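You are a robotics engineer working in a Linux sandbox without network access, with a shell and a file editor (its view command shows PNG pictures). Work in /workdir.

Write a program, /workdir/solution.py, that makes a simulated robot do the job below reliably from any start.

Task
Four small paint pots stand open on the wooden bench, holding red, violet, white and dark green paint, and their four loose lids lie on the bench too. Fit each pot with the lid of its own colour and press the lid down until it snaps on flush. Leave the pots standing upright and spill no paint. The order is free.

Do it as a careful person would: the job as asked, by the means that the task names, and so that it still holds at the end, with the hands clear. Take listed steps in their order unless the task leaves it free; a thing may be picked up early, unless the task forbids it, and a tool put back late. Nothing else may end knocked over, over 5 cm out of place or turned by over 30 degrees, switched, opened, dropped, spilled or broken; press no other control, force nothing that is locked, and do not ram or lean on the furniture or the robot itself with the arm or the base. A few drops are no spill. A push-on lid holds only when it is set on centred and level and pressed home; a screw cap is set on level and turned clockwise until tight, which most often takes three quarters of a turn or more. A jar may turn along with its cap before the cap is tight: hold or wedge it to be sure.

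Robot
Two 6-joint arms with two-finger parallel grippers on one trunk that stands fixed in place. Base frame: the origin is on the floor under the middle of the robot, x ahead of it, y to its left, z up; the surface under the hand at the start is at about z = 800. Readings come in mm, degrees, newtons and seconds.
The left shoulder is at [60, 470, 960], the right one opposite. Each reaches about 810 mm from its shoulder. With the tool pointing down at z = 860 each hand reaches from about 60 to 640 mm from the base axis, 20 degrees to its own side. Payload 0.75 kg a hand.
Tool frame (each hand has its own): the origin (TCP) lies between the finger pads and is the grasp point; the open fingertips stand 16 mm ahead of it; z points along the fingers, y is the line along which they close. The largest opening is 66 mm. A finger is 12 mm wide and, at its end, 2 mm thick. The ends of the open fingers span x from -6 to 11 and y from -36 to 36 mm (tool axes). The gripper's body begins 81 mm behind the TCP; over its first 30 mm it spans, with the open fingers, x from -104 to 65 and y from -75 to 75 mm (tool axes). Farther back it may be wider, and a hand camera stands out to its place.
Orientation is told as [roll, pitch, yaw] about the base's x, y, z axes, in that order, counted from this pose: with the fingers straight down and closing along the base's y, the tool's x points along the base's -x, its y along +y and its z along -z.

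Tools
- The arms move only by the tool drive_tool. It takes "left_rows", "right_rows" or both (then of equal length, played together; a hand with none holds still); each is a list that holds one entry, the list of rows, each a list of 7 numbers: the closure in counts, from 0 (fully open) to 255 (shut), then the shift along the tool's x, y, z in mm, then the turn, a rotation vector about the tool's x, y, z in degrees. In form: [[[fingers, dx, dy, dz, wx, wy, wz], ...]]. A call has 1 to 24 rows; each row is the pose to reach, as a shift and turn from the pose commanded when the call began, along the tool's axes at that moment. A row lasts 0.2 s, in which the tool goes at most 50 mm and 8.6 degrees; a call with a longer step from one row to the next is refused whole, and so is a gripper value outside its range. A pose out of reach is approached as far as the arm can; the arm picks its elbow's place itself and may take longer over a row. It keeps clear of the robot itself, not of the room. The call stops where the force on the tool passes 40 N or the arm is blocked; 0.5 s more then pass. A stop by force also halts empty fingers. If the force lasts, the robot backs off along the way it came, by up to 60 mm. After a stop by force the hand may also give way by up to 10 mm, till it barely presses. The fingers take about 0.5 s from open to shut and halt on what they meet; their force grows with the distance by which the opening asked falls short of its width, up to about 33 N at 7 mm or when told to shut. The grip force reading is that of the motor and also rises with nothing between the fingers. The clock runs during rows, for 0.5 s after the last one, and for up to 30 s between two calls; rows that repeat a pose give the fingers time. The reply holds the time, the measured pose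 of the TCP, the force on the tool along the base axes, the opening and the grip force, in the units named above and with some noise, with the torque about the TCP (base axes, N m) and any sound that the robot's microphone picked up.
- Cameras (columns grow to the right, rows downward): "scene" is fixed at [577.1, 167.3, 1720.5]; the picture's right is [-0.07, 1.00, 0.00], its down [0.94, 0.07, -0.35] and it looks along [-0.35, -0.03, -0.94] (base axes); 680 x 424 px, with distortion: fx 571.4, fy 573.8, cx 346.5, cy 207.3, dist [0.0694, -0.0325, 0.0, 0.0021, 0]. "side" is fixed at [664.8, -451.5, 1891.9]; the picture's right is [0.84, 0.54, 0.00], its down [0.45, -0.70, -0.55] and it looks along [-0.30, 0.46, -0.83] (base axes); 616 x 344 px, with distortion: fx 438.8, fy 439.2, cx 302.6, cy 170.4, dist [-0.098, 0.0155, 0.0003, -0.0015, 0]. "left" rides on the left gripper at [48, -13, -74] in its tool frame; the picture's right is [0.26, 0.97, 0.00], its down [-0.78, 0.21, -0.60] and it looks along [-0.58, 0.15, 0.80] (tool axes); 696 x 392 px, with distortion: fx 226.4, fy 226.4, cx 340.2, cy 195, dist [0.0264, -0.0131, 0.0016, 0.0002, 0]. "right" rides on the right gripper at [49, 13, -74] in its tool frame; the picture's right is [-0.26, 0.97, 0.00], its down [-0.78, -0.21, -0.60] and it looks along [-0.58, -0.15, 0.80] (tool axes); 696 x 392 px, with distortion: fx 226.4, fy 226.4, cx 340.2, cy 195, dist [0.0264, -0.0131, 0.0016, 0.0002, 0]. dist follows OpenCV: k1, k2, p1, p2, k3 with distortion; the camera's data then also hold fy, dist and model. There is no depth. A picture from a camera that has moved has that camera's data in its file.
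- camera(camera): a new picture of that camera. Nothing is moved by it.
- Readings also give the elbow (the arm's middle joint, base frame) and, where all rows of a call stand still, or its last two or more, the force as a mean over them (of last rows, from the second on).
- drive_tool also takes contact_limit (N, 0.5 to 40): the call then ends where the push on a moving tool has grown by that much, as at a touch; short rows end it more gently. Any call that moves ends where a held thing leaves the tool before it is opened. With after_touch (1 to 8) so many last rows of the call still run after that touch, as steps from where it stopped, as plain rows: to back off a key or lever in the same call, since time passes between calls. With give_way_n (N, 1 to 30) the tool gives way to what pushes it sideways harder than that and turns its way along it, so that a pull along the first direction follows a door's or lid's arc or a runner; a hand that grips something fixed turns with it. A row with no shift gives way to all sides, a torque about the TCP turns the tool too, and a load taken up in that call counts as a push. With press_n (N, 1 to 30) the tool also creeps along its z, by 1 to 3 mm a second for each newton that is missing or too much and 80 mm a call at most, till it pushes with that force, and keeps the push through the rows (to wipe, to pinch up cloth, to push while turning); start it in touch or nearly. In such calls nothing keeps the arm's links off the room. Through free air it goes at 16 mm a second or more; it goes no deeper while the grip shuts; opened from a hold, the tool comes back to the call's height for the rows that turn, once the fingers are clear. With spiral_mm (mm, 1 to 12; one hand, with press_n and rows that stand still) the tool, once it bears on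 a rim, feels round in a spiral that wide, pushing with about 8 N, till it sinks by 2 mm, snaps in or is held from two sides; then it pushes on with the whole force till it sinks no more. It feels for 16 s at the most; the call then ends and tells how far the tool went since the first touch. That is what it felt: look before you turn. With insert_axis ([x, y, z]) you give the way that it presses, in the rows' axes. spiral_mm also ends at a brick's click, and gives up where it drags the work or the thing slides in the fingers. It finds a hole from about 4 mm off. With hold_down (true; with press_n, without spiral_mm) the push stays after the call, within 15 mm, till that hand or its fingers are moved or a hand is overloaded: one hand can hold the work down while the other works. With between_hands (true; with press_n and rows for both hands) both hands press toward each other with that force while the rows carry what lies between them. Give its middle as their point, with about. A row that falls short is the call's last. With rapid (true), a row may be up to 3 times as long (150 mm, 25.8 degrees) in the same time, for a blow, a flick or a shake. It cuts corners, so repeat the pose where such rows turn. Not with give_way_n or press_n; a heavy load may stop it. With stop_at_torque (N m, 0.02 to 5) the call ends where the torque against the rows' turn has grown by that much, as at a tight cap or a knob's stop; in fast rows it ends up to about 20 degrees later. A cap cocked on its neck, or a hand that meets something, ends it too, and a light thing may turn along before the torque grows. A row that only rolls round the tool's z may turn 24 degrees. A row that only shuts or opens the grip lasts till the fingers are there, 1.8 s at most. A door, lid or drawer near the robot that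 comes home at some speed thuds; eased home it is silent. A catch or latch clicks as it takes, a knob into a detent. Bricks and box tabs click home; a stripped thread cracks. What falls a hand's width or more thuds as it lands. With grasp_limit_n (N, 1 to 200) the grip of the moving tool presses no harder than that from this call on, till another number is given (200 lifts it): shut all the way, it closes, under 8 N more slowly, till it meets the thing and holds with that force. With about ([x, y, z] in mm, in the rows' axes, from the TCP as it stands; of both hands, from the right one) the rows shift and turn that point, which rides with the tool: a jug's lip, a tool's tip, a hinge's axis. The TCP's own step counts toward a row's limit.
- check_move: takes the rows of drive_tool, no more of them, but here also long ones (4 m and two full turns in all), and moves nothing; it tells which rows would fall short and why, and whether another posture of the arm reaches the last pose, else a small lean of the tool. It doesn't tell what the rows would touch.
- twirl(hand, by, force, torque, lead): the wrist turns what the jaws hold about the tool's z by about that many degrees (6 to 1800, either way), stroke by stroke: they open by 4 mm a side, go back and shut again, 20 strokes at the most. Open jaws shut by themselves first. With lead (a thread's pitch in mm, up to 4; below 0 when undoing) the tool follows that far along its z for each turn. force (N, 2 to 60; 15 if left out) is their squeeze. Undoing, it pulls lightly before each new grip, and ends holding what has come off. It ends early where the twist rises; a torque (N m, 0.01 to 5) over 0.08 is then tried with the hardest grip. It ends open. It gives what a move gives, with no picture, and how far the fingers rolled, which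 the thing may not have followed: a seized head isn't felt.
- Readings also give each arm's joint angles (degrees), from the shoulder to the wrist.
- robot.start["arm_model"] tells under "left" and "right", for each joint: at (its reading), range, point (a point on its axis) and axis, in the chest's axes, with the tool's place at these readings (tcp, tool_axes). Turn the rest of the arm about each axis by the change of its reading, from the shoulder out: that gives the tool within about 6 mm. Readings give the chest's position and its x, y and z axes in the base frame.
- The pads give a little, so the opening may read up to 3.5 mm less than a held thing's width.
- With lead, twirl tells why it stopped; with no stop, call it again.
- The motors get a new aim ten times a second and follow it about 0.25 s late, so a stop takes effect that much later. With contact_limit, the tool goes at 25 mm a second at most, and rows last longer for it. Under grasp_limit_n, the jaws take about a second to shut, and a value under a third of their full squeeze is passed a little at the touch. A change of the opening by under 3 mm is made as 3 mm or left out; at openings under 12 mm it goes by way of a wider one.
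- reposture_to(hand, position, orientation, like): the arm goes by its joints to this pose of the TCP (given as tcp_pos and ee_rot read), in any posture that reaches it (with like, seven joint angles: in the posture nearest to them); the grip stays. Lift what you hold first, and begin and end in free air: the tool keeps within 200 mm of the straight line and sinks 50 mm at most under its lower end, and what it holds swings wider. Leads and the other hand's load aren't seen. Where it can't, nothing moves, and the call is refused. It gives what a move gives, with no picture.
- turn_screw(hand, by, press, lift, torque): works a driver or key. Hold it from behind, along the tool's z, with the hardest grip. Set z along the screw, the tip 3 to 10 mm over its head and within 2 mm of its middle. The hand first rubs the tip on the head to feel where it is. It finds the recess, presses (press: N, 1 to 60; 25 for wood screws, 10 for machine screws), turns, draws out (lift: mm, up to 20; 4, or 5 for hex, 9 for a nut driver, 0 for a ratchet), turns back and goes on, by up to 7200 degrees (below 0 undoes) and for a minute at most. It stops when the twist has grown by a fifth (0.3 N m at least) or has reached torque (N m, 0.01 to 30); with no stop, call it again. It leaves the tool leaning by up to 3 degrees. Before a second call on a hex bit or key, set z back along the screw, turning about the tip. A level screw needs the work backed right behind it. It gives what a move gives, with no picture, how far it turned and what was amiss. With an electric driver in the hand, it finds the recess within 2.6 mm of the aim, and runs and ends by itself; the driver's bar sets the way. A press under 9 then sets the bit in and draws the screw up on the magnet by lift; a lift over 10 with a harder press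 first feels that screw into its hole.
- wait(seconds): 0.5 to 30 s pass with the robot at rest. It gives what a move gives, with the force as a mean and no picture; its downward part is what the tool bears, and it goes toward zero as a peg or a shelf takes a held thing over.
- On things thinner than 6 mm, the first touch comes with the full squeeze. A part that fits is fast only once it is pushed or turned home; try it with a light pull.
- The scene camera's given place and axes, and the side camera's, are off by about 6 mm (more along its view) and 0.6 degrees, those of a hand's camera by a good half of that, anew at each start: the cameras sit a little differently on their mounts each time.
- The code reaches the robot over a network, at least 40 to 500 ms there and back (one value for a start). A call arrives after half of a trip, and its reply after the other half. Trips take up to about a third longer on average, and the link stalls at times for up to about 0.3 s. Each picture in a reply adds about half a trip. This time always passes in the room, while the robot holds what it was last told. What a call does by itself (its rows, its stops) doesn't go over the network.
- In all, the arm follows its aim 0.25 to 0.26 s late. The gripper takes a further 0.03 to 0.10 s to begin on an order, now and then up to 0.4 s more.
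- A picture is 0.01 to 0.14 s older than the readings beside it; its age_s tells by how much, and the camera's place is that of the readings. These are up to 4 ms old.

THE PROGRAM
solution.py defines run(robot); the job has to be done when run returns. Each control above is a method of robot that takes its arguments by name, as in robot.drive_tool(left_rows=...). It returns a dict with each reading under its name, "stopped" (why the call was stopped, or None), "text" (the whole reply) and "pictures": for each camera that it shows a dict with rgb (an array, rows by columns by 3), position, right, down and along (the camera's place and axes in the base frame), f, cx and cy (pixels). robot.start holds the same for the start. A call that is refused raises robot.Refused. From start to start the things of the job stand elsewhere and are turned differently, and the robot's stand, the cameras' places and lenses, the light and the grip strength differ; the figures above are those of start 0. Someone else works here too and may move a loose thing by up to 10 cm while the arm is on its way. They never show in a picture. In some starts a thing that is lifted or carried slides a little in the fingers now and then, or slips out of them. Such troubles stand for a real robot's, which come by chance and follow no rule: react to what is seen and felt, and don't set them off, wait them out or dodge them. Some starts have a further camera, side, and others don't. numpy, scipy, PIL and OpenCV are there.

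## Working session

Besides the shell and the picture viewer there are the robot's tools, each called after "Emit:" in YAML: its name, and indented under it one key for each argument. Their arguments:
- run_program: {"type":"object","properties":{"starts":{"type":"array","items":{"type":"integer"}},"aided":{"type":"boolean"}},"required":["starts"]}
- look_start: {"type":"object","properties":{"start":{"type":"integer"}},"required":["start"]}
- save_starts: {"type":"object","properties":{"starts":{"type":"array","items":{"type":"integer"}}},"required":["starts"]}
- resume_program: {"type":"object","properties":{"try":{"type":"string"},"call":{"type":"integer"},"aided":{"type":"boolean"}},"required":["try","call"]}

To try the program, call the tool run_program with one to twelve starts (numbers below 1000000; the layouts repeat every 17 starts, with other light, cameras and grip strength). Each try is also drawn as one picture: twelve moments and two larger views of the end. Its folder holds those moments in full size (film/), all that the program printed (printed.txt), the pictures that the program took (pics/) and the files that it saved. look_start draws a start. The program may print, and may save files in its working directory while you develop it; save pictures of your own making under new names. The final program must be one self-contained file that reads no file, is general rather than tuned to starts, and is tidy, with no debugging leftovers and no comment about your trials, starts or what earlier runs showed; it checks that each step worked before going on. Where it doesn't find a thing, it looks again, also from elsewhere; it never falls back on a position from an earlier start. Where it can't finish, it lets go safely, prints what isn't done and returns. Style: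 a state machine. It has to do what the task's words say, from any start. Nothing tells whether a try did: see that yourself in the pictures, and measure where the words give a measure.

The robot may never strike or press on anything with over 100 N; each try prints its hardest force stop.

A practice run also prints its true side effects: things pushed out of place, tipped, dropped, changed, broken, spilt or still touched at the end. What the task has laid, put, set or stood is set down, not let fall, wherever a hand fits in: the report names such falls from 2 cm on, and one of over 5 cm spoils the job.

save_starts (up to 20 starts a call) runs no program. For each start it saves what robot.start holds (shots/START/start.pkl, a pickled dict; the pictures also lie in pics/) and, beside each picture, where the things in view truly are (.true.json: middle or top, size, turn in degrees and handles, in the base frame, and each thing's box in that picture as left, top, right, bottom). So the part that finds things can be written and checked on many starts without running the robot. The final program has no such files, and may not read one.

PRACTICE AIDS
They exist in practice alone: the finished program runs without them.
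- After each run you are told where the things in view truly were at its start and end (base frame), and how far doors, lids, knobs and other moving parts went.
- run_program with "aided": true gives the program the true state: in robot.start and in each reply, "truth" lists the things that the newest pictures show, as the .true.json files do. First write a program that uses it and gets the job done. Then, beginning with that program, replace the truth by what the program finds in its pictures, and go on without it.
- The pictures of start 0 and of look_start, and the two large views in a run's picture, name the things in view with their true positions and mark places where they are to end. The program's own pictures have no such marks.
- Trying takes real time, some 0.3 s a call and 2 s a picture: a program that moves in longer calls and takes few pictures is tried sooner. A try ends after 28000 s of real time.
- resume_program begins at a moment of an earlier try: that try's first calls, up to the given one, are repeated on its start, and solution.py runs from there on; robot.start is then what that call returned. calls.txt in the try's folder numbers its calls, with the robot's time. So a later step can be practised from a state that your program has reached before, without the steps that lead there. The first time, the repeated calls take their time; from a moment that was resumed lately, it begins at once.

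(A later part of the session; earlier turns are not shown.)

```bash
cd /workdir; cat src/a_geom.py src/b_cam.py
```

```text
"""Fit four paint pots with their own lids and press each lid home.

Lengths are in mm, angles in degrees, forces in N; a pose is a 4 x 4 matrix in the base frame.
"""
from collections import Counter
from copy import copy
from dataclasses import dataclass, replace
from itertools import product

import cv2
import numpy as np
from scipy import ndimage
from scipy.spatial.transform import Rotation

COLOURS = ("red", "violet", "white", "dark green")
HANDS = ("left", "right")

# The bench and the things on it. Pots and lids are rounded squares (superellipses).
BENCH_Z = 800.0
BENCH_AREA = (230.0, 650.0, -520.0, 560.0)  # x and y range in which things are looked for
SQUARENESS = 3.3
LID_RADIUS, LID_HEIGHT = 26.9, 7.0
POT_RADIUS, POT_HEIGHT = 24.4, 59.6
LID_OVERLAP = 3.6  # how far a closed lid reaches down over the rim

# The gripper, in the tool's frame.
TIP_Z = 16.0
FULL_OPENING = 66.0
SHUT = 255
FINGER = ((16, -5, 7, 3), (0, -9, 11, 10), (-20, -16, 17, 19), (-45, -24, 24, 27), (-62, -28, 28, 30))  # z, x from, x to, thickness
BODY = (((-25, 25), (-78, 78), (-110, -70)), ((35, 66), (-32, 32), (-100, -55)), ((-104, -25), (-28, 28), (-125, -75)))

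UP = np.array([0.0, 0.0, 1.0])
TOOL_DOWN = np.diag([-1.0, 1.0, -1.0])


# ---------------------------------------------------------------- geometry

def turn(*vector):
    """Rotation matrix of a rotation vector."""
    return Rotation.from_rotvec(vector, degrees=True).as_matrix()


def turn_vector(matrix):
    return Rotation.from_matrix(matrix).as_rotvec(degrees=True)


def pose(position=(0, 0, 0), rotation=np.eye(3)):
    matrix = np.eye(4)
    matrix[:3, :3], matrix[:3, 3] = rotation, position
    return matrix


def flat_pose(x, y, z, yaw):
    return pose((x, y, z), turn(0, 0, yaw))


def shifted(matrix, shift):
    return pose(shift) @ matrix


def inverse(matrix):
    return np.linalg.inv(matrix)


def nudged(matrix, values):
    """A pose shifted and turned along its own axes."""
    return matrix @ pose(values[:3], turn(*values[3:6]))


def quarters(matrix):
    """A pose turned about its own z in the four ways that leave a square as it is."""
    return [nudged(matrix, [0, 0, 0, 0, 0, angle]) for angle in (0, 90, 180, 270)]


def carry(matrix, points):
    """Points given in a pose's frame, told in the frame of that pose."""
    return points @ matrix[:3, :3].T + matrix[:3, 3]


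def pose_gap(start, goal):
    """Shift and turn (base axes) that lead from one pose to another."""
    return np.r_[goal[:3, 3] - start[:3, 3], turn_vector(goal[:3, :3] @ start[:3, :3].T)]


def distance(first, second):
    """How far two poses lie apart, seen from above."""
    return np.linalg.norm(first[:2, 3] - second[:2, 3])


def yaw_of(matrix):
    return np.degrees(np.arctan2(matrix[1, 0], matrix[0, 0]))


def tilt_of(matrix):
    return np.degrees(np.arccos(np.clip(matrix[2, 2], -1, 1)))


def square_angle(angle):
    """An angle reduced to -45..45: a square looks the same every quarter turn."""
    return (angle + 45) % 90 - 45


def attitude(azimuth, lean):
    """Tool rotation: fingers down, leaning about their closing line towards the azimuth."""
    return turn(0, 0, azimuth) @ turn(0, -lean, 0) @ TOOL_DOWN


def azimuth_of(tool):
    return np.degrees(np.arctan2(-tool[0, 1], tool[1, 1]))


def outline(radius, count=96):
    """Points and outward normals of a rounded square in the plane z = 0."""
    angle = (np.arange(count) + 0.5) * 2 * np.pi / count
    way = np.stack([np.cos(angle), np.sin(angle), 0 * angle], 1)
    points = radius * way / (np.abs(way) ** SQUARENESS).sum(1, keepdims=True) ** (1 / SQUARENESS)
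    normals = np.sign(way) * np.abs(way) ** (SQUARENESS - 1)
    return points, normals / np.linalg.norm(normals, axis=1, keepdims=True)


def finger_points(side, opening):
    """Corners of one finger (side 1 or -1) in the tool's frame."""
    return np.array([(x, side * (opening / 2 + y), z)
                     for z, x0, x1, thickness in FINGER for x in (x0, x1) for y in (0, thickness)], float)


def hand_points():
    """Points all over the open gripper, in the tool's frame."""
    boxes = [point for box in BODY for point in product(*(np.linspace(low, high, 2 + (high - low) // 15) for low, high in box))]
    return np.vstack([boxes, finger_points(1, FULL_OPENING), finger_points(-1, FULL_OPENING)])


HAND_POINTS = hand_points()


def robust_fit(residuals, start, spread, scale, rounds, weights=1.0, step=1e-3):
    """Gauss-Newton fit with Cauchy weights and a prior of the given spread about zero."""
    values = np.array(start, float)
    spread = np.asarray(spread, float)
    for _ in range(rounds):
        now = residuals(values)
        slopes = np.stack([residuals(values + way) - residuals(values - way) for way in np.eye(len(values)) * step], 1) / (2 * step)
        weighted = slopes * (weights / (scale ** 2 + now ** 2))[:, None]
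        values -= np.linalg.solve(weighted.T @ slopes + np.diag(spread ** -2), weighted.T @ now + values / spread ** 2)
    return values


# ---------------------------------------------------------------- kinematics

class Chain:
    """The six moving joints of an arm: base, shoulder, elbow, forearm roll, wrist pitch, wrist roll."""

    MOVING = [0, 1, 3, 4, 5, 6]

    def __init__(self, start, hand):
        model = start["arm_model"][hand]
        chest = pose(start["chest position"], np.transpose(start["chest axes"]))
        axes = np.array(model["axis"])[self.MOVING] @ chest[:3, :3].T
        self.axes = axes / np.linalg.norm(axes, axis=1, keepdims=True)
        self.points = carry(chest, np.array(model["point"])[self.MOVING])
        self.origin = np.array(model["at"])[self.MOVING]
        self.limits = np.array(model["range"])[self.MOVING].T
        tool = chest @ pose(model["tcp"], np.transpose(model["tool_axes"]))
        self.tool = pose(tool[:3, 3], turn(*turn_vector(tool[:3, :3])))
        self.skews = [np.cross(np.eye(3), axis) for axis in self.axes]

    def forward(self, joints):
        """Tool pose and Jacobian (per degree) for one set of joint angles or a stack of them."""
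        angles = np.radians(np.asarray(joints) - self.origin)
        frame = np.broadcast_to(np.eye(4), angles.shape[:-1] + (4, 4))
        axes, points = [], []
        for k, skew in enumerate(self.skews):
            axes.append(frame[..., :3, :3] @ self.axes[k])
            points.append(frame[..., :3, :3] @ self.points[k] + frame[..., :3, 3])
            angle = angles[..., k, None, None]
            link = np.zeros(frame.shape)
            link[..., :3, :3] = np.eye(3) + np.sin(angle) * skew + (1 - np.cos(angle)) * (skew @ skew)
            link[..., :3, 3] = self.points[k] - link[..., :3, :3] @ self.points[k]
            link[..., 3, 3] = 1
            frame = frame @ link
        tool = frame @ self.tool
        axes = np.stack(axes, -2)
        levers = np.cross(axes, tool[..., None, :3, 3] - np.stack(points, -2)) * np.pi / 180
        return tool, np.concatenate([levers, axes], -1).swapaxes(-1, -2)

    def approach(self, goal, guess):
        """Joint angles near the guess that bring the tool nearest to the goal, and by how much it misses."""
        joints = np.array(guess, float)
        for _ in range(30):
            tool, jacobian = self.forward(joints)
            gap = pose_gap(tool, goal)
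            miss = np.abs(gap).max()
            if miss < 1e-3:
                break
            step = np.linalg.solve(jacobian.T @ jacobian + min(1e-2, 1e-2 * miss) * np.eye(6), jacobian.T @ gap)
            joints += step * min(1.0, 25 / np.abs(step).max())
        return joints, miss


# ---------------------------------------------------------------- pictures

class View:
    """A picture with its lens and the pose of its camera."""

    def __init__(self, picture):
        self.rgb = np.ascontiguousarray(picture["rgb"], dtype=np.uint8)
        self.grey = self.rgb.astype(np.float32).mean(2)
        axes = np.transpose([picture["right"], picture["down"], picture["along"]])
        self.pose = pose(picture["position"], turn(*turn_vector(axes)))
        self.focus = np.array([picture["f"], picture.get("fy", picture["f"])])
        self.centre = np.array([picture["cx"], picture["cy"]])
        self.distortion = np.array(picture.get("dist", [0.0] * 5), float)
        self.free = np.ones(self.rgb.shape[:2], np.uint8)  # where the gripper does not block the view

    def pixels(self, local):
        """Where points given in the camera's frame appear."""
        depth = np.maximum(local[..., 2], 1.0)
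        x, y = local[..., 0] / depth, local[..., 1] / depth
        r2 = np.minimum(x * x + y * y, 4.0)
        k1, k2, p1, p2, k3 = self.distortion
        gain = 1 + r2 * (k1 + r2 * (k2 + r2 * k3))
        bent = [x * gain + 2 * p1 * x * y + p2 * (r2 + 2 * x * x), y * gain + p1 * (r2 + 2 * y * y) + 2 * p2 * x * y]
        return np.stack(bent, -1) * self.focus + self.centre

    def project(self, points):
        return self.pixels(carry(inverse(self.pose), points))

    def rays(self, pixels):
        """Unit rays through pixels, in the camera's frame."""
        lens = np.array([[self.focus[0], 0, self.centre[0]], [0, self.focus[1], self.centre[1]], [0, 0, 1]])
        flat = cv2.undistortPoints(np.reshape(pixels, (-1, 1, 2)).astype(float), lens, self.distortion).reshape(-1, 2)
        rays = np.c_[flat, np.ones(len(flat))]
        return rays / np.linalg.norm(rays, axis=1, keepdims=True)

    def hidden_by(self, solids, margin):
        """Mask of the pixels that convex solids (corner points in the camera's frame) cover."""
        mask = np.zeros(self.free.shape, np.uint8)
        for corners in solids:
            cv2.fillConvexPoly(mask, cv2.convexHull(np.rint(self.pixels(corners)).astype(np.int32)), 1)
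        return cv2.dilate(mask, np.ones((2 * margin + 1,) * 2, np.uint8))


def sample(image, pixels):
    """Image values at a grid of pixel positions; zero outside the image."""
    pixels = np.clip(pixels, -5000, 5000).astype(np.float32)
    return cv2.remap(image, pixels[..., 0], pixels[..., 1], cv2.INTER_LINEAR)


class Calibration:
    """Finds how the tool and its camera truly stand, from features that the hand's pictures share.

    The unknowns are the offset of each joint, its sag under the arm's weight, the camera's seat on the
    gripper and the height of the bench. Features on the bench must meet there; others must have rays that meet.
    """

    SPREAD = np.array([0.01, 1.5, 1.5, 3, 3, 3] + [0.01, 0.5, 0.5, 0.5, 0.5, 0.01] + [0.4] * 3 + [4] * 3 + [3.0])
    PARTNERS = 8
    MATCHES_PER_PAIR = 120
    LEAST_GAIN = 0.12

    def __init__(self, chain, seat):
        self.chain = chain
        self.read_seat = seat
        self.values = np.zeros(len(self.SPREAD))
        self.shift = np.zeros(3)  # along the bench, which a hand's own pictures cannot tell
        self.views = []
        self.pairs = np.zeros((0, 2), int)
        self.rays = np.zeros((0, 2, 3))
        self.detector = cv2.SIFT_create(1500, contrastThreshold=0.012, edgeThreshold=8)

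    def joint_error(self, joints, values):
        weight_lever = self.chain.forward(joints)[1][..., 2, :] / 7
        return values[:6] + values[6:12] * weight_lever

    def tool(self, joints, values=None):
        """True pose of the tool at joint readings, with the bench at BENCH_Z."""
        values = self.values if values is None else values
        return shifted(self.chain.forward(joints + self.joint_error(joints, values))[0], self.shift + values[18] * UP)

    def joints_for(self, tool, guess):
        """Joint readings at which the tool truly has a pose, or None."""
        true_joints, miss = self.chain.approach(shifted(tool, -self.shift - self.values[18] * UP), guess)
        if miss > 0.01:
            return None
        joints = true_joints
        for _ in range(3):
            joints = true_joints - self.joint_error(joints, self.values)
        return joints

    def seat(self, values=None):
        values = self.values if values is None else values
        return pose(values[15:18], turn(*values[12:15])) @ self.read_seat

    def add(self, view):
        """Match a new view with the earlier ones that stand nearest and with a few others."""
        spots, looks = self.detector.detectAndCompute(cv2.cvtColor(view.rgb, cv2.COLOR_RGB2GRAY), view.free)
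        small = [k for k, spot in enumerate(spots) if spot.size < 12]
        if len(small) < 10:
            return
        view.spots = view.rays(np.array([spots[k].pt for k in small]) - 0.25)  # SIFT tells a quarter pixel too much
        view.looks = np.sqrt(looks[small] / looks[small].sum(1, keepdims=True))
        order = np.argsort([np.linalg.norm(pose_gap(view.pose, old.pose) * [1, 1, 1, 2, 2, 2]) for old in self.views])
        picks = np.unique(np.geomspace(1, max(len(order), 1), self.PARTNERS).astype(int)) - 1
        for k in order if len(order) <= self.PARTNERS else order[picks]:
            old = self.views[k]
            likeness = view.looks @ old.looks.T
            best = likeness.argmax(1)
            second, first = np.sqrt(np.maximum(2 - 2 * np.partition(likeness, -2, 1)[:, -2:], 1e-9)).T
            moved = np.linalg.norm(view.spots - old.spots[best], axis=1) > 0.01
            good = np.flatnonzero((likeness.argmax(0)[best] == np.arange(len(best))) & (first < 0.75 * second) & moved)
            good = good[np.argsort(first[good])][:self.MATCHES_PER_PAIR]
            self.pairs = np.r_[self.pairs, np.tile([len(self.views), k], (len(good), 1))]
            self.rays = np.r_[self.rays, np.stack([view.spots[good], old.spots[best[good]]], 1)]
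        self.views.append(view)

    def lines(self, values, which):
        """Origins and directions of both rays of the chosen matches."""
        cameras = (self.tool(np.array([view.joints for view in self.views]), values) @ self.seat(values))[self.pairs[which]]
        return cameras[..., :3, 3], np.einsum("npij,npj->npi", cameras[..., :3, :3], self.rays[which])

    def misses(self, values, which):
        """By how many pixels the rays of matches pass each other."""
        origins, ways = self.lines(values, which)
        across = np.cross((origins[:, 1] - origins[:, 0])[:, None], ways)
        return (across[:, 0] * ways[:, 1]).sum(1) / np.sqrt((across ** 2).sum((1, 2)) + 1e-3) * self.views[0].focus[0]

    def crossings(self, values, which):
        """Where the rays of matches cross, and by how many pixels a millimetre of height shows there."""
        origins, ways = self.lines(values, which)
        across = np.cross(ways[:, 0], ways[:, 1])
        parallax = np.linalg.norm(across, axis=1) + 1e-9
        lengths = (np.cross(origins[:, 1] - origins[:, 0], ways[:, 1]) * across).sum(1) / parallax ** 2
        points = origins[:, 0] + ways[:, 0] * lengths[:, None]
        return points, self.views[0].focus[0] * parallax / np.maximum(lengths, 50) / np.sqrt(2)

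    def fit(self, scale, with_bench=True):
        """Improve the unknowns with the matches that agree to about so many pixels."""
        meeting = np.flatnonzero(np.abs(self.misses(self.values, slice(None))) < 6 * scale)
        points, gain = self.crossings(self.values, meeting)
        low = with_bench & (gain > self.LEAST_GAIN) & (np.abs(points[:, 2] - BENCH_Z) < 2.5)

        def residuals(values):
            heights = self.crossings(values, meeting[low])[0][:, 2] - BENCH_Z
            return np.r_[self.misses(values, meeting), heights * gain[low]]

        self.values = robust_fit(residuals, self.values, self.SPREAD, scale, rounds=3)
        self.place(self.views)

    def place(self, views):
        for view in views:
            view.pose = self.tool(view.joints) @ self.seat()

    def move_by(self, shift):
        self.shift = self.shift + shift
        self.place(self.views)

    def bench_height(self):
        """Height of the lowest crowded level among the matched features."""
        points, gain = self.crossings(self.values, np.abs(self.misses(self.values, slice(None))) < 0.6)
        x, _, z = points.T
        heights = z[(gain > self.LEAST_GAIN) & (np.abs(z - BENCH_Z) < 30) & (x > BENCH_AREA[0] + 70)]
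        if len(heights) < 20:
            return None
        crowd = (np.abs(heights[:, None] - heights) < 1.0).sum(1)
        level = heights[crowd >= 0.3 * crowd.max()].min()
        for _ in range(3):
            level = np.median(heights[np.abs(heights - level) < 2.0])
        return level

    def solve(self):
        """Fit the unknowns afresh. False if the pictures do not bear the result out."""
        if len(self.pairs) < 200:
            return False
        self.values = np.zeros(len(self.SPREAD))
        for scale in (4, 2, 1, 0.4):
            self.fit(scale, with_bench=False)
        height = self.bench_height()
        if height is None:
            return False
        self.values[18] += BENCH_Z - height
        self.fit(0.3)
        return np.mean(np.abs(self.misses(self.values, slice(None))) < 0.5) > 0.4

    def improve(self, views):
        """Take in new views, but for those with the arm nearly straight, where its readings are poor."""
        for view in views:
            if view.joints[2] > 33:
                self.add(view)
        self.fit(0.3)
        self.place(views)
```

```bash
cd /workdir; cat src/c_see.py
```

```text
# ---------------------------------------------------------------- outlines

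def contrast(shade):
    """Matrix that keeps differences in colour and only a share of those in brightness."""
    return np.eye(3) - (1 - shade) / 3


def find_edges(view, points, reach, shade):
    """The strongest edge within reach of each point of a closed outline: its pixel, the normal and a weight.

    Colours are counted from the one inside the outline, so light and shadow on the thing itself change only the brightness.
    """
    pixels = view.project(points)
    along = np.roll(pixels, -1, 0) - np.roll(pixels, 1, 0)
    normals = along[:, ::-1] * [1, -1] / (np.linalg.norm(along, axis=1, keepdims=True) + 1e-9)
    steps = np.arange(-reach - 2, reach + 2.1, 0.25)
    grid = pixels[:, None] + steps[:, None] * normals[:, None]
    inside = colours_at(view, np.array([part * points + (1 - part) * points.mean(0) for part in (0.6, 0.7, 0.8, 0.9)]))
    own = np.median(inside, 0) + 9 if len(inside) else np.ones(3)
    colours = sample(view.rgb.astype(np.float32), grid) * own.mean() / own
    colours *= 90 / (colours.mean((1, 2), keepdims=True) + 8)
    profiles = ndimage.gaussian_filter1d(colours @ contrast(shade), 1.0, axis=0, mode="wrap")
    slopes = np.linalg.norm(ndimage.gaussian_filter1d(profiles, 2.5, axis=1, order=1, mode="nearest"), axis=2) * 4
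    peaks = (slopes >= np.roll(slopes, 1, 1)) & (slopes > np.roll(slopes, -1, 1)) & (np.abs(steps) <= reach)
    best = np.argmax(peaks * slopes * np.exp(-0.5 * (steps / reach) ** 2), 1).clip(1, len(steps) - 2)
    before, top, after = (slopes[np.arange(len(points)), best + k] for k in (-1, 0, 1))
    offsets = steps[best] + 0.125 * (after - before) / np.maximum(2 * top - before - after, 1e-6)
    seen = peaks.any(1) & (sample(view.free, grid).min(1) > 0)
    return pixels + np.where(seen, offsets, 0)[:, None] * normals, normals, seen * top / np.hypot(top, 3.0)


def fit_outline(views, shape, start, spread):
    """Pose of a shape whose outline meets the edges in the views, and the share that does in each."""
    rim = outline(shape.radius, 160)[0]
    values = np.zeros(6)
    for reach in (6, 3, 2, 2):
        edges = [find_edges(view, carry(nudged(start, values), rim), reach, shape.shade) for view in views]

        def gaps(values):
            points = carry(nudged(start, values), rim)
            return np.array([((view.project(points) - pixels) * normals).sum(1) for view, (pixels, normals, _) in zip(views, edges)])

        weights = np.array([weight for *_, weight in edges])
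        values = robust_fit(lambda v: gaps(v).ravel(), values, spread, reach / 5, 3, weights.ravel() ** 2 / 4)
    return nudged(start, values), ((np.abs(gaps(values)) < 1.0) * weights).mean(1)


# ---------------------------------------------------------------- finding things

@dataclass(frozen=True)
class Shape:
    """The top outline of a kind of thing."""
    name: str
    radius: float
    height: float
    shade: float  # how much its contrast in brightness counts when it is measured


LOOSE_LID = Shape("lid", LID_RADIUS, BENCH_Z + LID_HEIGHT, 1.0)
OPEN_POT = Shape("pot", POT_RADIUS, BENCH_Z + POT_HEIGHT, 0.0)
LIDDED_POT = Shape("lidded pot", LID_RADIUS, BENCH_Z + POT_HEIGHT + LID_HEIGHT - LID_OVERLAP, 1.0)

# Tints (log of red and of blue over green), counted from the tint of the bench.
TINTS = {"red": (0.95, 0.2), "violet": (-0.11, 0.68), "white": (-0.28, 0.24), "dark green": (-0.9, 0.07)}
WOOD_TINT = 0.2  # bare wood stays within this
# The same for the lit part of a lid's top, and the log of its brightness over the bench's.
LID_PAINTS = {"red": (0.79, 0.2, -0.6), "violet": (-0.11, 0.6, -0.5), "white": (-0.26, 0.27, 0.2), "dark green": (-0.69, 0.09, -0.9)}

# How far a fit may shift and turn a thing that stands on the bench; seen from close by, its size tells its distance.
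LEVEL = [9, 9, 0.2, 0.01, 0.01, 9]
LEVEL_CLOSE = [9, 9, 0.5, 0.2, 0.2, 9]


@dataclass
class Sighting:
    shape: Shape
    colour: str  # None for a tint that is none of the paints
    place: np.ndarray
    score: float


def level_grid(area, height, step=1.0):
    x, y = np.meshgrid(np.arange(area[0], area[1], step), np.arange(area[2], area[3], step), indexing="ij")
    return np.stack([x, y, np.full(x.shape, height)], -1)


def edge_map(views, grid):
    """Directions of the edges in colour (as complex numbers of twice the angle) on a level grid."""
    edges, cover = np.zeros(grid.shape[:2], complex), np.zeros(grid.shape[:2])
    for view in views:
        pixels = view.project(grid)
        flat = cv2.GaussianBlur(np.log(sample(view.rgb.astype(np.float32), pixels) + 8) @ contrast(0.1), (0, 0), 1.3)
        along_x, along_y = np.gradient(flat, axis=(0, 1))
        sight = view.pose[:3, 3] - grid
        sharpness = np.minimum(view.focus[0] * sight[..., 2] / (sight ** 2).sum(-1), 1.0) ** 2
        weight = cv2.erode(sample(view.free, pixels), np.ones((7, 7), np.uint8)) * sharpness
        edges += weight * ((along_x + 1j * along_y) ** 2).sum(-1) / ((along_x ** 2 + along_y ** 2).sum(-1) + 0.015 ** 2)
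        cover += weight
    return edges / (cover + 0.15)


def outline_peaks(views, shape, area, least_score=0.42):
    """Poses at which the views show the outline of a shape, the clearest first, each with its score."""
    margin = 34
    grid = level_grid(np.add(area, [-margin, margin, -margin, margin]), shape.height)
    edges = edge_map(views, grid)
    parts = edges.real.astype(np.float32), edges.imag.astype(np.float32)
    rim, normals = outline(shape.radius, 360)
    yaws, scores = np.arange(-45, 45, 7.5), []
    for yaw in yaws:
        x, y, _ = np.rint(rim @ turn(0, 0, yaw).T).astype(int).T + margin
        template = np.zeros((2 * margin + 1,) * 2, complex)
        np.add.at(template, (x, y), ((normals[:, 0] + 1j * normals[:, 1]) * np.exp(1j * np.radians(yaw))) ** 2 / len(rim))
        scores.append(sum(cv2.filter2D(part, -1, kernel.astype(np.float32)) for part, kernel in zip(parts, (template.real, template.imag))))
    inner = np.s_[margin:-margin, margin:-margin]
    best, turns = np.max(scores, 0)[inner], np.argmax(scores, 0)[inner]
    peaks = np.argwhere((best == ndimage.maximum_filter(best, 41)) & (best > least_score))
    found = [(flat_pose(*grid[inner][i, j], yaws[turns[i, j]]), best[i, j]) for i, j in peaks]
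    return sorted(found, key=lambda peak: -peak[1])


def tint(colour):
    logs = np.log(colour + 8.0)
    return logs[..., [0, 2]] - logs[..., [1]]


def colours_at(view, points):
    pixels = view.project(points.reshape(1, -1, 3))
    return sample(view.rgb, pixels)[sample(view.free, pixels) > 0].astype(float)


def bench_colour(view):
    wood = colours_at(view, level_grid((300, 530, -400, 500), BENCH_Z, 8.0))
    return np.median(wood, 0) if len(wood) > 20 else None


def tint_of(views, place):
    """Tint within an outline, counted from the bench's; darker pixels are preferred, as they do not glare."""
    inside = carry(place, level_grid((-14, 15, -14, 15), 0.0, 2.0))
    tints = []
    for view in views:
        seen, wood = colours_at(view, inside), bench_colour(view)
        if len(seen) > 80 and wood is not None:
            tints.append(tint(np.percentile(seen, 35, 0)) - tint(wood))
    return np.median(tints, 0) if tints else np.zeros(2)


def find_things(views, area):
    """The lids and pots that the views show in an area."""
    peaks = [(shape, place, score) for shape in (OPEN_POT, LIDDED_POT, LOOSE_LID) for place, score in outline_peaks(views, shape, area)]
    # The top of a lid on a pot can pass for a rim, and the paint in a pot for a lid on the bench.
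    precedence = {LIDDED_POT: 0.28, OPEN_POT: 0.2, LOOSE_LID: 0.0}
    peaks.sort(key=lambda peak: -peak[2] - precedence[peak[0]])
    found = []
    for shape, place, score in peaks:
        seen = tint_of(views, place)
        if np.linalg.norm(seen) > WOOD_TINT and all(distance(place, other.place) > 42 for other in found):
            colour = min(TINTS, key=lambda name: np.linalg.norm(seen - TINTS[name]))
            found.append(Sighting(shape, colour if np.linalg.norm(seen - TINTS[colour]) < np.linalg.norm(seen) else None, place, score))
    return found


def around(place, reach):
    x, y = np.rint(place[:2, 3])
    return x - reach, x + reach, y - reach, y + reach


def on_bench(lid):
    return lid[2, 3] < BENCH_Z + POT_HEIGHT / 2


def lies_flat(lid):
    return lid[2, 3] < LOOSE_LID.height + 3 and tilt_of(lid) < 3


def in_sight(view, place, radius):
    """The share of an outline that lies in a view and is not hidden by the hand."""
    return sample(view.free, view.project(carry(place, outline(radius + 3, 32)[0]))[None]).mean()


def measure_pot(views, place, least_sight=0.5):
    """Exact pose of an open pot's rim near a guess, or None unless every view that should show it does."""
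    views = [view for view in views if in_sight(view, place, POT_RADIUS) > least_sight]
    if not views:
        return None
    place = fit_outline(views, OPEN_POT, place, LEVEL)[0]
    agreed = all(outline_peaks([view], OPEN_POT, around(place, 2), 0.52 * in_sight(view, place, POT_RADIUS)) for view in views)
    return place if agreed else None


def measure_lid(view, place):
    """Exact pose of a level lid near a guess, turned as nearly like the guess as it can be, and the share of
    its outline that is seen; or None and 0. It may lie on top of another lid, or of a rim."""
    fits = []
    for rise in (0.0, 4.5):
        shape = replace(LOOSE_LID, height=(LOOSE_LID if on_bench(place) else LIDDED_POT).height + rise)
        for peak, _ in outline_peaks([view], shape, around(place, 10), least_score=0.35):
            start = min(quarters(peak), key=lambda turned: abs(pose_gap(place, turned)[5]))
            lid, shares = fit_outline([view], shape, start, LEVEL_CLOSE)
            fits.append((shares[0] - 0.02 * rise, lid, shares[0]))
    return max(fits, key=lambda fit: fit[0], default=(0, None, 0))[1:]


def is_underside(view, lid):
    """A lid's top is plain paint with a few chips; its underside is mottled all over."""
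    pixels = view.project(carry(lid, level_grid((-19, 19, -19, 19), 0.0, 0.6)))
    shades = cv2.GaussianBlur(np.log(sample(view.grey, pixels) + 8), (0, 0), 1.0)
    return np.mean(np.abs(shades - ndimage.median_filter(shades, 15)) > 0.1) > 0.27


def paint_of(view, lid, colours):
    """Which of some colours a lid's top has, seen from close by and perhaps half in the hand's shadow."""
    seen, wood = colours_at(view, carry(lid, level_grid((-20, 21, -20, 21), 0.0, 2.0))), bench_colour(view)
    if len(seen) < 80 or wood is None:
        return None
    paint = np.percentile(seen, 65, 0)
    looks = np.r_[tint(paint) - tint(wood), np.log((paint.mean() + 8) / (wood.mean() + 8))]
    return min(colours, key=lambda colour: np.linalg.norm((looks - LID_PAINTS[colour]) * [1, 1, 0.25]))


class LidFace:
    """The pattern on a lid's top, by which the lid is followed between the fingers in any light."""

    STEP = 0.6

    def __init__(self, view, place):
        self.grid = self.level(LID_RADIUS + 1, LID_RADIUS + 1)
        pattern, seen = self.pattern(view, place, self.grid)
        self.inside = seen & ((np.abs(self.grid / (LID_RADIUS - 1.8)) ** SQUARENESS).sum(-1) < 1)
        self.known = pattern * self.inside[..., None]

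    def level(self, reach_x, reach_y):
        x, y = (self.STEP * (np.rint(reach / self.STEP) + 0.5) for reach in (reach_x, reach_y))
        return level_grid((-x + self.STEP / 2, x, -y + self.STEP / 2, y), 0.0, self.STEP)

    @staticmethod
    def pattern(view, place, grid):
        """Slopes of brightness in the plane of a lid, strong ones all alike, and where that plane is seen."""
        pixels = view.project(carry(place, grid))
        slopes = np.stack(np.gradient(cv2.GaussianBlur(np.log(sample(view.grey, pixels) + 8), (0, 0), 1.0)), -1)
        seen = sample(view.free, pixels) > 0
        return slopes / np.sqrt((slopes ** 2).sum(-1, keepdims=True) + 0.04 ** 2) * seen[..., None], seen

    def search(self, view, planes, reach_x, reach_y):
        """The best match within some reach of any of the given poses, in their planes."""
        wide = self.level(LID_RADIUS + 1 + reach_x, LID_RADIUS + 1 + reach_y)
        middle = (np.array(wide.shape[:2]) - self.grid.shape[:2]) / 2
        matches = []
        for plane in planes:
            scores = cv2.matchTemplate(self.pattern(view, plane, wide)[0], self.known, cv2.TM_CCORR)
            shift = (np.unravel_index(scores.argmax(), scores.shape) - middle) * self.STEP
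            matches.append((scores.max(), nudged(plane, [*shift, 0, 0, 0, 0])))
        return max(matches, key=lambda match: match[0])[1]

    def fit(self, view, guess):
        """Exact pose of the pattern near a guess, and how alike it is there (1 at most)."""
        def found(values):
            return self.pattern(view, nudged(guess, values), self.grid)[0][self.inside].ravel()

        known = self.known[self.inside]
        weights = np.repeat((known ** 2).sum(1), 2) / 30
        values = robust_fit(lambda v: found(v) - known.ravel(), np.zeros(6), [3, 3, 3, 2, 5, 5], 0.3, 9, weights, step=0.25)
        best = found(values)
        return nudged(guess, values), best @ known.ravel() / (np.linalg.norm(best) * np.linalg.norm(known) + 1e-9)

    def find_held(self, view, guess):
        """Pose of a lid between the fingers, where it can slide along its x and z and tip about its y; or None."""
        planes = [nudged(guess, [0, 0, depth, 0, tip, 0]) for depth, tip in product(range(-8, 9, 2), range(-36, 37, 4))]
        starts = guess, self.search(view, planes, 18, 4)
        place, likeness = max((self.fit(view, start) for start in starts), key=lambda match: match[1])
        return place if likeness > 0.25 else None


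def recognise(faces, view, guess, reach):
    """Which of a lid's four quarter turns shows within some reach of a guess, and its pose; or None twice."""
    tilts = (0, 0), (7, 0), (-7, 0), (0, 7), (0, -7)
    planes = [nudged(guess, [0, 0, depth, *tilt, yaw]) for depth, tilt, yaw in product(np.linspace(-0.7, 0.7, 7) * reach, tilts, (-6, 0, 6))]
    matches = [(face, *face.fit(view, face.search(view, planes, reach, reach))) for face in faces]
    *_, (_, _, second), (face, place, best) = sorted(matches, key=lambda match: match[2])
    return (face, place) if 2 * best - second > 0.47 else (None, None)


def clutter(views, points):
    """The share of some points on the bench that is not bare wood; all of it if they are not seen."""
    shares = []
    for view in views:
        seen, wood = colours_at(view, points), bench_colour(view)
        if len(seen) > 0.7 * points[..., 0].size and wood is not None:
            shares.append(np.mean(np.linalg.norm(tint(seen) - tint(wood), axis=1) > WOOD_TINT))
    return np.median(shares) if shares else 1.0
```

```bash
cd /workdir; cat src/d_arm.py src/e_plan.py
```

```text
# ---------------------------------------------------------------- moving an arm

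CLEAR_Z = 882.0  # the lowest point of a travelling hand stays above this


class Setback(Exception):
    """A step did not go as it should; the arm is at rest."""


class Arm:
    """One arm, steered joint by joint.

    Friction keeps a joint still as long as its aim leads it by an amount within a band. To move, the aim
    leads by the band's edge; to stay, by its middle. The edges are learned from every move.
    """

    ROW_SHIFT, ROW_TURN, CALL_ROWS = 25.0, 7.0, 24
    STIFFNESS = np.array([1.5, 4.6, 4.0, 0.8, 1.0, 0.3])  # N m for each degree by which an aim leads

    def __init__(self, robot, hand):
        self.robot, self.hand = robot, hand
        self.side = 1 if hand == "left" else -1
        self.chain = Chain(robot.start, hand)
        self.calibration = Calibration(self.chain, inverse(self.chain.tool) @ View(robot.start["pictures"][hand]).pose)
        self.edges = np.array([[-0.2, -2.1, -1.2, -0.2, -0.35, -0.25], [0.2, -0.2, 0.0, 0.2, 0.4, 0.25]])
        self.bias = np.zeros(6)  # by how much the camera's given place differs from the arm's readings, in joint angles
        self.closure = 0
        self.grip = None  # pose of the held lid in the tool's frame
        self.face = None  # its LidFace, if its top faces the hand
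        self.snapped = False
        self.at_home = False
        self.last_view = None
        self.read(robot.start)
        self.aim = self.joints

    def joints_in(self, reply):
        """Joint angles from the tool's pose in a reply, which is told more finely than they are."""
        rotation = Rotation.from_euler("xyz", reply[self.hand + "_ee_rot"], degrees=True).as_matrix() @ TOOL_DOWN
        rough = np.array(reply[self.hand + "_joint angles"])[Chain.MOVING]
        return self.chain.approach(pose(reply[self.hand + "_tcp_pos"], rotation), rough)[0]

    def read(self, reply):
        self.joints = self.joints_in(reply)
        if reply.get("stopped"):
            self.aim = self.joints
        self.opening = reply[self.hand + "_gripper_width"]
        if self.grip is not None:
            self.listen(reply)
            if not self.holds_lid:
                raise Setback("the lid has slipped out of the fingers")

    def listen(self, reply):
        self.snapped |= any("heard" in line and "snap" in line for line in reply["text"].splitlines())

    def tool_at(self, joints):
        return self.calibration.tool(joints + self.bias)

    @property
    def tool(self):
        return self.tool_at(self.joints)

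    @property
    def holds_lid(self):
        return self.closure > 0 and self.opening > LID_RADIUS + POT_RADIUS - 1.5

    def load(self, joints):
        """How a posture scales each joint's band: the shoulder's grows with the reach."""
        tool = self.chain.forward(joints)[0]
        scale = np.ones(6)
        scale[1] = np.linalg.norm((carry(tool, np.array([0, 0, -100.0])) - self.chain.points[1])[:2]) / 420
        return scale

    def lead(self, joints, way):
        """By how much the aims have to lead for a way of -1 (down), 0 (still) or 1 (up) in each joint."""
        low, high = self.edges * self.load(joints)
        return (low + high) / 2 + (high - low) / 2 * way

    def send(self, aims):
        """Drive through joint aims, a row for each and more where they lie far apart. False on a stop."""
        spaced = [self.aim]
        for aim in aims:
            spaced += self.rows_between(spaced[-1], aim, 45.0, 8.2)
        self.at_home = False
        for first in range(1, len(spaced), self.CALL_ROWS):
            part = spaced[first:first + self.CALL_ROWS]
            steps = inverse(self.chain.forward(self.aim)[0]) @ self.chain.forward(np.array(part))[0]
            rows = [[self.closure, *step[:3, 3].tolist(), *turn_vector(step[:3, :3]).tolist()] for step in steps]
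            reply = self.robot.drive_tool(**{self.hand + "_rows": [rows]})
            self.aim = part[-1]
            self.read(reply)
            if reply["stopped"]:
                return False
        return True

    def rows_between(self, start, end, shift, angle=ROW_TURN):
        """Joint angles from one posture to another, spaced to fit into rows."""
        tools = self.chain.forward(np.linspace(start, end, 9))[0]
        gaps = np.array([pose_gap(a, b) for a, b in zip(tools, tools[1:])])
        count = 8 * max(np.linalg.norm(gaps[:, :3], axis=1).max() / shift, np.linalg.norm(gaps[:, 3:], axis=1).max() / angle)
        return list(np.linspace(start, end, int(count) + 2)[1:])

    def follow(self, postures, shift=ROW_SHIFT, touching=False):
        """Take the joints through postures and leave them at rest. False if the robot stopped on the way."""
        path = [self.joints]
        for posture in postures:
            path += self.rows_between(path[-1], posture, shift)
        ways = [np.clip((b - a) / 0.02, -1, 1) for a, b in zip(path, path[1:])]
        aims = [joints + self.lead(joints, way) for joints, way in zip(path[1:], ways)]
        if not self.send(aims + [aims[-1]] * 2 + [path[-1] + self.lead(path[-1], 0)]):
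            return False
        if touching:
            return True
        # A joint that went steadily one way at the end shows that edge of its band.
        travel = path[-1] - path[max(len(path) - 4, 0)]
        shown = (aims[-1] - self.joints) / self.load(self.joints)
        for k in np.flatnonzero((np.abs(travel) > 0.5) & (ways[-1] * np.sign(travel) == 1)):
            edge = int(travel[k] > 0)
            self.edges[edge, k] += np.clip(0.3 * (shown[k] - self.edges[edge, k]), -0.2, 0.2)
        return True

    def move(self, postures, shift=ROW_SHIFT):
        """Follow postures through free air. Friction alone can set off a force stop, so one is not final."""
        for _ in range(3):
            if self.follow(postures, shift):
                return
            nearest = np.argmin([np.abs(posture - self.joints).max() for posture in postures])
            postures = postures[min(nearest + 1, len(postures) - 1):]
        raise Setback("the arm is blocked")

    def swung(self, joints, height):
        """Posture in which the shoulder alone has taken the tool so much higher."""
        goal = self.tool_at(joints)[2, 3] + height
        joints = joints.copy()
        for _ in range(3):
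            joints[1] += (goal - self.tool_at(joints)[2, 3]) / self.chain.forward(joints)[1][2, 1]
        return joints

    def raised(self, joints, height):
        """Posture with the tool straight above its place; it tips with the shoulder, so the elbow stays bent."""
        swung = self.swung(joints, height)
        goal = pose(self.tool_at(joints)[:3, 3] + height * UP, self.tool_at(swung)[:3, :3])
        straight = self.joints_for(goal, swung)
        return swung if straight is None else straight

    def shortfall(self, joints):
        """By how much a posture is too low to travel over the pots."""
        return max(CLEAR_Z - carry(self.tool_at(joints), HAND_POINTS)[:, 2].min(), 0.0)

    def rise(self):
        height = self.shortfall(self.joints)
        if height > 8:
            self.move([self.raised(self.joints, height * part) for part in (0.1, 0.3, 0.6, 1.0)], 15)

    def travel(self, goal):
        """Go up, across and straight down to a posture."""
        self.rise()
        height = self.shortfall(goal)
        above = self.raised(goal, height)
        self.move([self.swung(joints, self.shortfall(joints)) for joints in np.linspace(self.joints, above, 7)[1:]])
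        if height > 1:
            self.move([self.raised(goal, height * part) for part in (0.6, 0.3, 0.0)], 12)

    def reach(self, tool):
        """Bring the tool to a pose close by, aiming off by as much as it falls short."""
        goal = aim = self.joints_for(tool, self.joints)
        if goal is None:
            raise Setback("the hand cannot get there")
        for _ in range(4):
            self.move([aim], 8)
            if np.abs(pose_gap(tool, self.tool)).max() < 1.2:
                return
            aim = aim + 0.8 * (goal - self.joints)

    def settle(self, posture):
        """Go slowly to a posture that lies a little beyond a touch."""
        self.follow([posture], 4, touching=True)

    def descend(self, tool, touching):
        """Come straight down on a pose from just above it; with touching, until the fingertips rest on the bench."""
        joints = self.joints_for(tool)
        if joints is None:
            raise Setback("the hand cannot get there")
        self.move([self.raised(joints, 8)], 6)
        if not touching:
            self.reach(tool)
            return
        for depth in (4.5, 8.5):
            if self.tool[2, 3] > tool[2, 3] + 1:
                self.settle(self.raised(joints, -depth))

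    def bear(self, posture, force):
        """Push straight down from a posture, each joint taking its share. False on a stop.

        The push eases off within the same call, because a snap between two calls would not be heard.
        """
        torques = -force * self.chain.forward(posture)[1][2] * 180 / np.pi / 1000
        idle = posture + self.lead(posture, np.eye(6)[1] * np.sign(torques[1]))
        full, eased = (idle + share * torques / self.STIFFNESS for share in (1.0, 0.4))
        return self.send([*np.linspace(self.aim, full, 4)[1:], *[full] * 6, eased, eased])

    def landing(self, joints, goal):
        """Posture in which the shoulder alone has brought the held lid down to the height of a goal."""
        for _ in range(2):
            joints = self.swung(joints, goal[2, 3] - (self.tool_at(joints) @ self.grip)[2, 3])
        return joints

    def line_up(self, goal):
        """Trim the wrist, which has the least friction, until the held lid will land on a goal just below it."""
        def error(joints):
            return pose_gap(goal, self.tool_at(self.landing(joints, goal)) @ self.grip)[[0, 1, 5]]

        def within(tolerance):
            miss = error(self.joints)
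            return np.hypot(*miss[:2]) < tolerance and abs(miss[2]) < 1 + tolerance

        for attempt in range(10):
            if within(0.3 + 0.04 * attempt):
                self.look()
                if within(0.6 + 0.04 * attempt):
                    return
            start, miss = self.joints, error(self.joints)
            slopes = np.transpose([error(start + 0.1 * step) - miss for step in np.eye(6)[3:]]) / 0.1
            trim = np.r_[0, 0, 0, -np.linalg.solve(slopes, miss)]
            trim[np.abs(trim) < [0, 0, 0, 0.05, 0.05, 0.6]] = 0
            gap = (self.tool_at(start + trim) @ self.grip)[2, 3] - goal[2, 3]
            self.follow([start + trim if 3.5 < gap < 11 else self.swung(start + trim, 7 - gap)], 2)

    def relax(self):
        """Stop pushing."""
        self.send([self.joints + self.lead(self.joints, 0)] * 2)

    def set_fingers(self, closure):
        self.closure = closure
        self.send([self.aim] * 3)

    def let_go(self):
        self.grip = self.face = None
        self.snapped = False
        self.set_fingers(0)

    def home(self):
        """Go to the waiting pose beside the work, where the commanded pose becomes exactly known."""
        self.rise()
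        position = [250.0, self.side * 420.0, 1060.0]
        self.aim = self.chain.approach(pose(position, TOOL_DOWN), [15.0, -10, 100, 0, 90, 15])[0]
        self.read(self.robot.reposture_to(hand=self.hand, position=position, orientation=[0.0, 0.0, 0.0],
                                          like=np.insert(self.aim, 2, 0.0).tolist()))
        self.at_home = True

    def joints_for(self, tool, guess=None):
        """Posture for a pose of the tool, within the joints' ranges; or None."""
        if guess is None:
            bearing = np.degrees(np.arctan2(*(tool[:2, 3] - self.chain.points[1, :2])[::-1]))
            guess = [-self.side * bearing, 25, 65, 0, 75, (self.side * (azimuth_of(tool) - bearing) + 180) % 360 - 180]
        joints = self.calibration.joints_for(tool, guess)
        low, high = self.chain.limits
        return joints - self.bias if joints is not None and np.all((joints > low + 8) & (joints < high - 8)) else None

    def mask_hand(self, view, grip=None):
        """Mark what the fingers hide in a view, and what a lid with that pose in the tool's frame hides."""
        solids = [finger_points(side, self.opening) for side in (1, -1)]
        if grip is not None:
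            rim = outline(LID_RADIUS + 1, 24)[0]
            solids.append(carry(grip, np.r_[rim, rim - LID_HEIGHT * UP]))
        view.free = 1 - view.hidden_by([carry(inverse(self.calibration.seat()), solid) for solid in solids], 4)

    def look(self):
        """A picture from the hand at rest. If it holds a lid, the lid is found anew between the fingers."""
        self.read(self.robot.wait(seconds=0.5))
        reply = self.robot.camera(camera=self.hand)
        view = View(reply["pictures"][self.hand])
        view.joints = self.chain.approach(view.pose @ inverse(self.calibration.read_seat), self.joints)[0]
        self.bias = view.joints - self.joints
        view.pose = self.tool @ self.calibration.seat()
        self.mask_hand(view)
        if self.face is not None:
            self.listen(reply)
            lid = self.face.find_held(view, self.tool @ self.grip)
            if lid is None:
                raise Setback("the lid is not seen between the fingers")
            self.grip = inverse(self.tool) @ lid
            self.mask_hand(view, self.grip)
        self.last_view = view
        return view


# ---------------------------------------------------------------- planning

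LEANS = (0, 8, 16, 24, 30, 36, 42, -12, -24, -34)
MEETING_POINT = (335.0, 0.0, 988.0)
MIDDLE = flat_pose(330, 0, LOOSE_LID.height, 45)  # both hands reach the bench here

# x, y, z, azimuth, lean and bank of the left hand's survey poses; the right hand's are their mirror images.
SURVEY = ((380, 230, 1030, 0, 0, 0), (420, 310, 980, 0, 18, 0), (410, 260, 980, 25, 0, 0), (420, 230, 980, 0, 0, 15),
          (380, 180, 960, 0, -8, 0), (400, 170, 980, 10, 5, -15), (440, 140, 990, -10, 15, 0), (380, 120, 990, -45, 0, 0),
          (470, 80, 960, -40, 25, 0), (430, 220, 970, -105, 0, 0))
SECOND_SURVEY = ((320, 90, 1010, -20, 0, 0), (310, 330, 1010, 0, -10, 0), (450, 460, 1030, 0, 0, 0), (520, 300, 1000, 20, 10, 0),
                 (490, 170, 980, -60, 15, 0), (420, 30, 980, -50, 22, 0), (380, 160, 1000, 70, 0, 0))


def survey_postures(arm, poses):
    tools = [pose((x, arm.side * y, z), attitude(arm.side * azimuth, lean) @ turn(arm.side * bank, 0, 0))
             for x, y, z, azimuth, lean, bank in poses]
    return [joints for joints in map(arm.joints_for, tools) if joints is not None and joints[2] > 35]


def planned_grip(lean):
    """Pose of a lid in the tool's frame when leaning fingers take it with their lowest corners on the bench."""
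    contact = np.array([1 + lean / 12, 0, TIP_Z - LID_HEIGHT / 2 + abs(lean) / 20])
    rotation = attitude(0, lean)
    return inverse(pose(-LID_HEIGHT / 2 * UP - rotation @ contact, rotation))


def clearance(tool, pots):
    """Least gap between the gripper and the pots, or between its body and the bench."""
    points = carry(tool, HAND_POINTS)
    gaps = [np.maximum(np.linalg.norm(points[:, :2] - pot[:2, 3], axis=1) - LID_RADIUS - 2, points[:, 2] - LIDDED_POT.height).min()
            for pot in pots]
    return min(gaps + [points[HAND_POINTS[:, 2] < -40, 2].min() - BENCH_Z])


@dataclass
class Station:
    """A posture that brings a held lid to a pose, and how awkward it is."""
    joints: np.ndarray
    lid: np.ndarray
    cost: float


@dataclass
class Plan:
    """How a lid is to be taken, and how awkward that is."""
    colour: str
    arm: Arm
    lean: float
    cost: float
    relay: bool = False  # only lay the lid down in the middle, from where it is easier to take to its pot


def cost_of(station):
    return np.inf if station is None else station.cost


def best_station(arm, grip, place, pots, side_cost=lambda lid: 0.0):
    """The easiest of the four ways in which a hand can bring a lid to a place; or None."""
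    stations = []
    for lid in quarters(place):
        tool = lid @ inverse(grip)
        joints = arm.joints_for(tool)
        gap = clearance(tool, [pot for pot in pots if distance(pot, place) > 40])
        if joints is not None and joints[2] > 15 and gap > 4:
            strain = np.maximum([(60 - joints[2]) / 12, abs(joints[3]) / 40, (abs(joints[5]) - 60) / 80, (20 - gap) / 8], 0)
            stations.append(Station(joints, lid, (strain ** 2).sum() + side_cost(lid)))
    return min(stations, key=lambda station: station.cost, default=None)


def tip_spots(lid):
    """The places beside a lid where the open fingertips come down."""
    return carry(lid, np.concatenate([level_grid((-10, 11, side * 34 - 5, side * 34 + 6), -4.0, 1.5) for side in (1, -1)]))


def on_top(pot):
    """Pose of a lid that closes a pot."""
    return flat_pose(*pot[:2, 3], LIDDED_POT.height, yaw_of(pot))


def lookouts(arm, joints, place, shape):
    """Postures above a working posture that show a thing well: from one side, from the other and from the middle."""
    working = arm.tool_at(joints)
    frame = turn(0, 0, azimuth_of(working))
    trial = copy(arm.last_view)
    arm.mask_hand(trial, arm.grip)
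    least_bend = min(joints[2] - 4, 43)
    postures = []
    for offsets in ((45, 65, 85), (-45, -65, -85), (-20, 0, 20)):
        options = []
        for sideways, ahead, height, tip in product(offsets, (-70, -45, -20, 0, 20), (0, 30, 60), (-8, 0, 10, 20)):
            position = np.r_[place[:2, 3], CLEAR_Z + 30 + height] + frame @ [ahead, sideways, 0]
            tool = pose(position, working[:3, :3] @ turn(0, tip, 0))
            trial.pose = tool @ arm.calibration.seat()
            sight = trial.pose[:3, 3] - place[:3, 3]
            options.append((in_sight(trial, place, shape.radius + 1) ** 4 * sight[2] / np.linalg.norm(sight) ** 1.5, tool))
        for _, tool in sorted(options, key=lambda option: -option[0]):
            posture = arm.joints_for(tool)
            if posture is not None and posture[2] > least_bend and abs(posture[5] - joints[5]) < 90:
                postures.append(posture)
                break
    return postures or [arm.raised(joints, arm.shortfall(joints) + 20)]


def meeting(giver, taker):
    """Postures in which two hands face each other over the bench's front, the second one standing off from the lid
    that the first one holds; and the pose of that lid as the second one will take it."""
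    guess = [45, 22, 120, 125, 64, 0]
    options = []
    for swing, roll in product((90, 75, 60), (0, 90, 180, 270)):
        offered = pose(MEETING_POINT, turn(-giver.side * swing, 0, 0) @ TOOL_DOWN @ turn(0, 0, roll))
        for lid in quarters(nudged(offered @ giver.grip, [0, 0, -LID_HEIGHT, 180, 0, 0]))[1::2]:
            first, second = giver.joints_for(offered, guess), taker.joints_for(facing(lid, 60), guess)
            if first is not None and second is not None:
                cost = sum((joints[3] / 120) ** 2 + (40 / joints[4]) ** 2 + (joints[5] / 120) ** 2 + arm.shortfall(joints) / 10
                           for arm, joints in ((giver, first), (taker, second)))
                options.append((cost, first, second, lid))
    if not options:
        raise Setback("the hands cannot meet")
    return min(options, key=lambda option: option[0])[1:]


def facing(lid, standoff):
    """Pose of a tool that is square to a lid and stands off from the grasp."""
    return nudged(lid @ inverse(planned_grip(0)), [0, 0, -standoff, 0, 0, 0])
```

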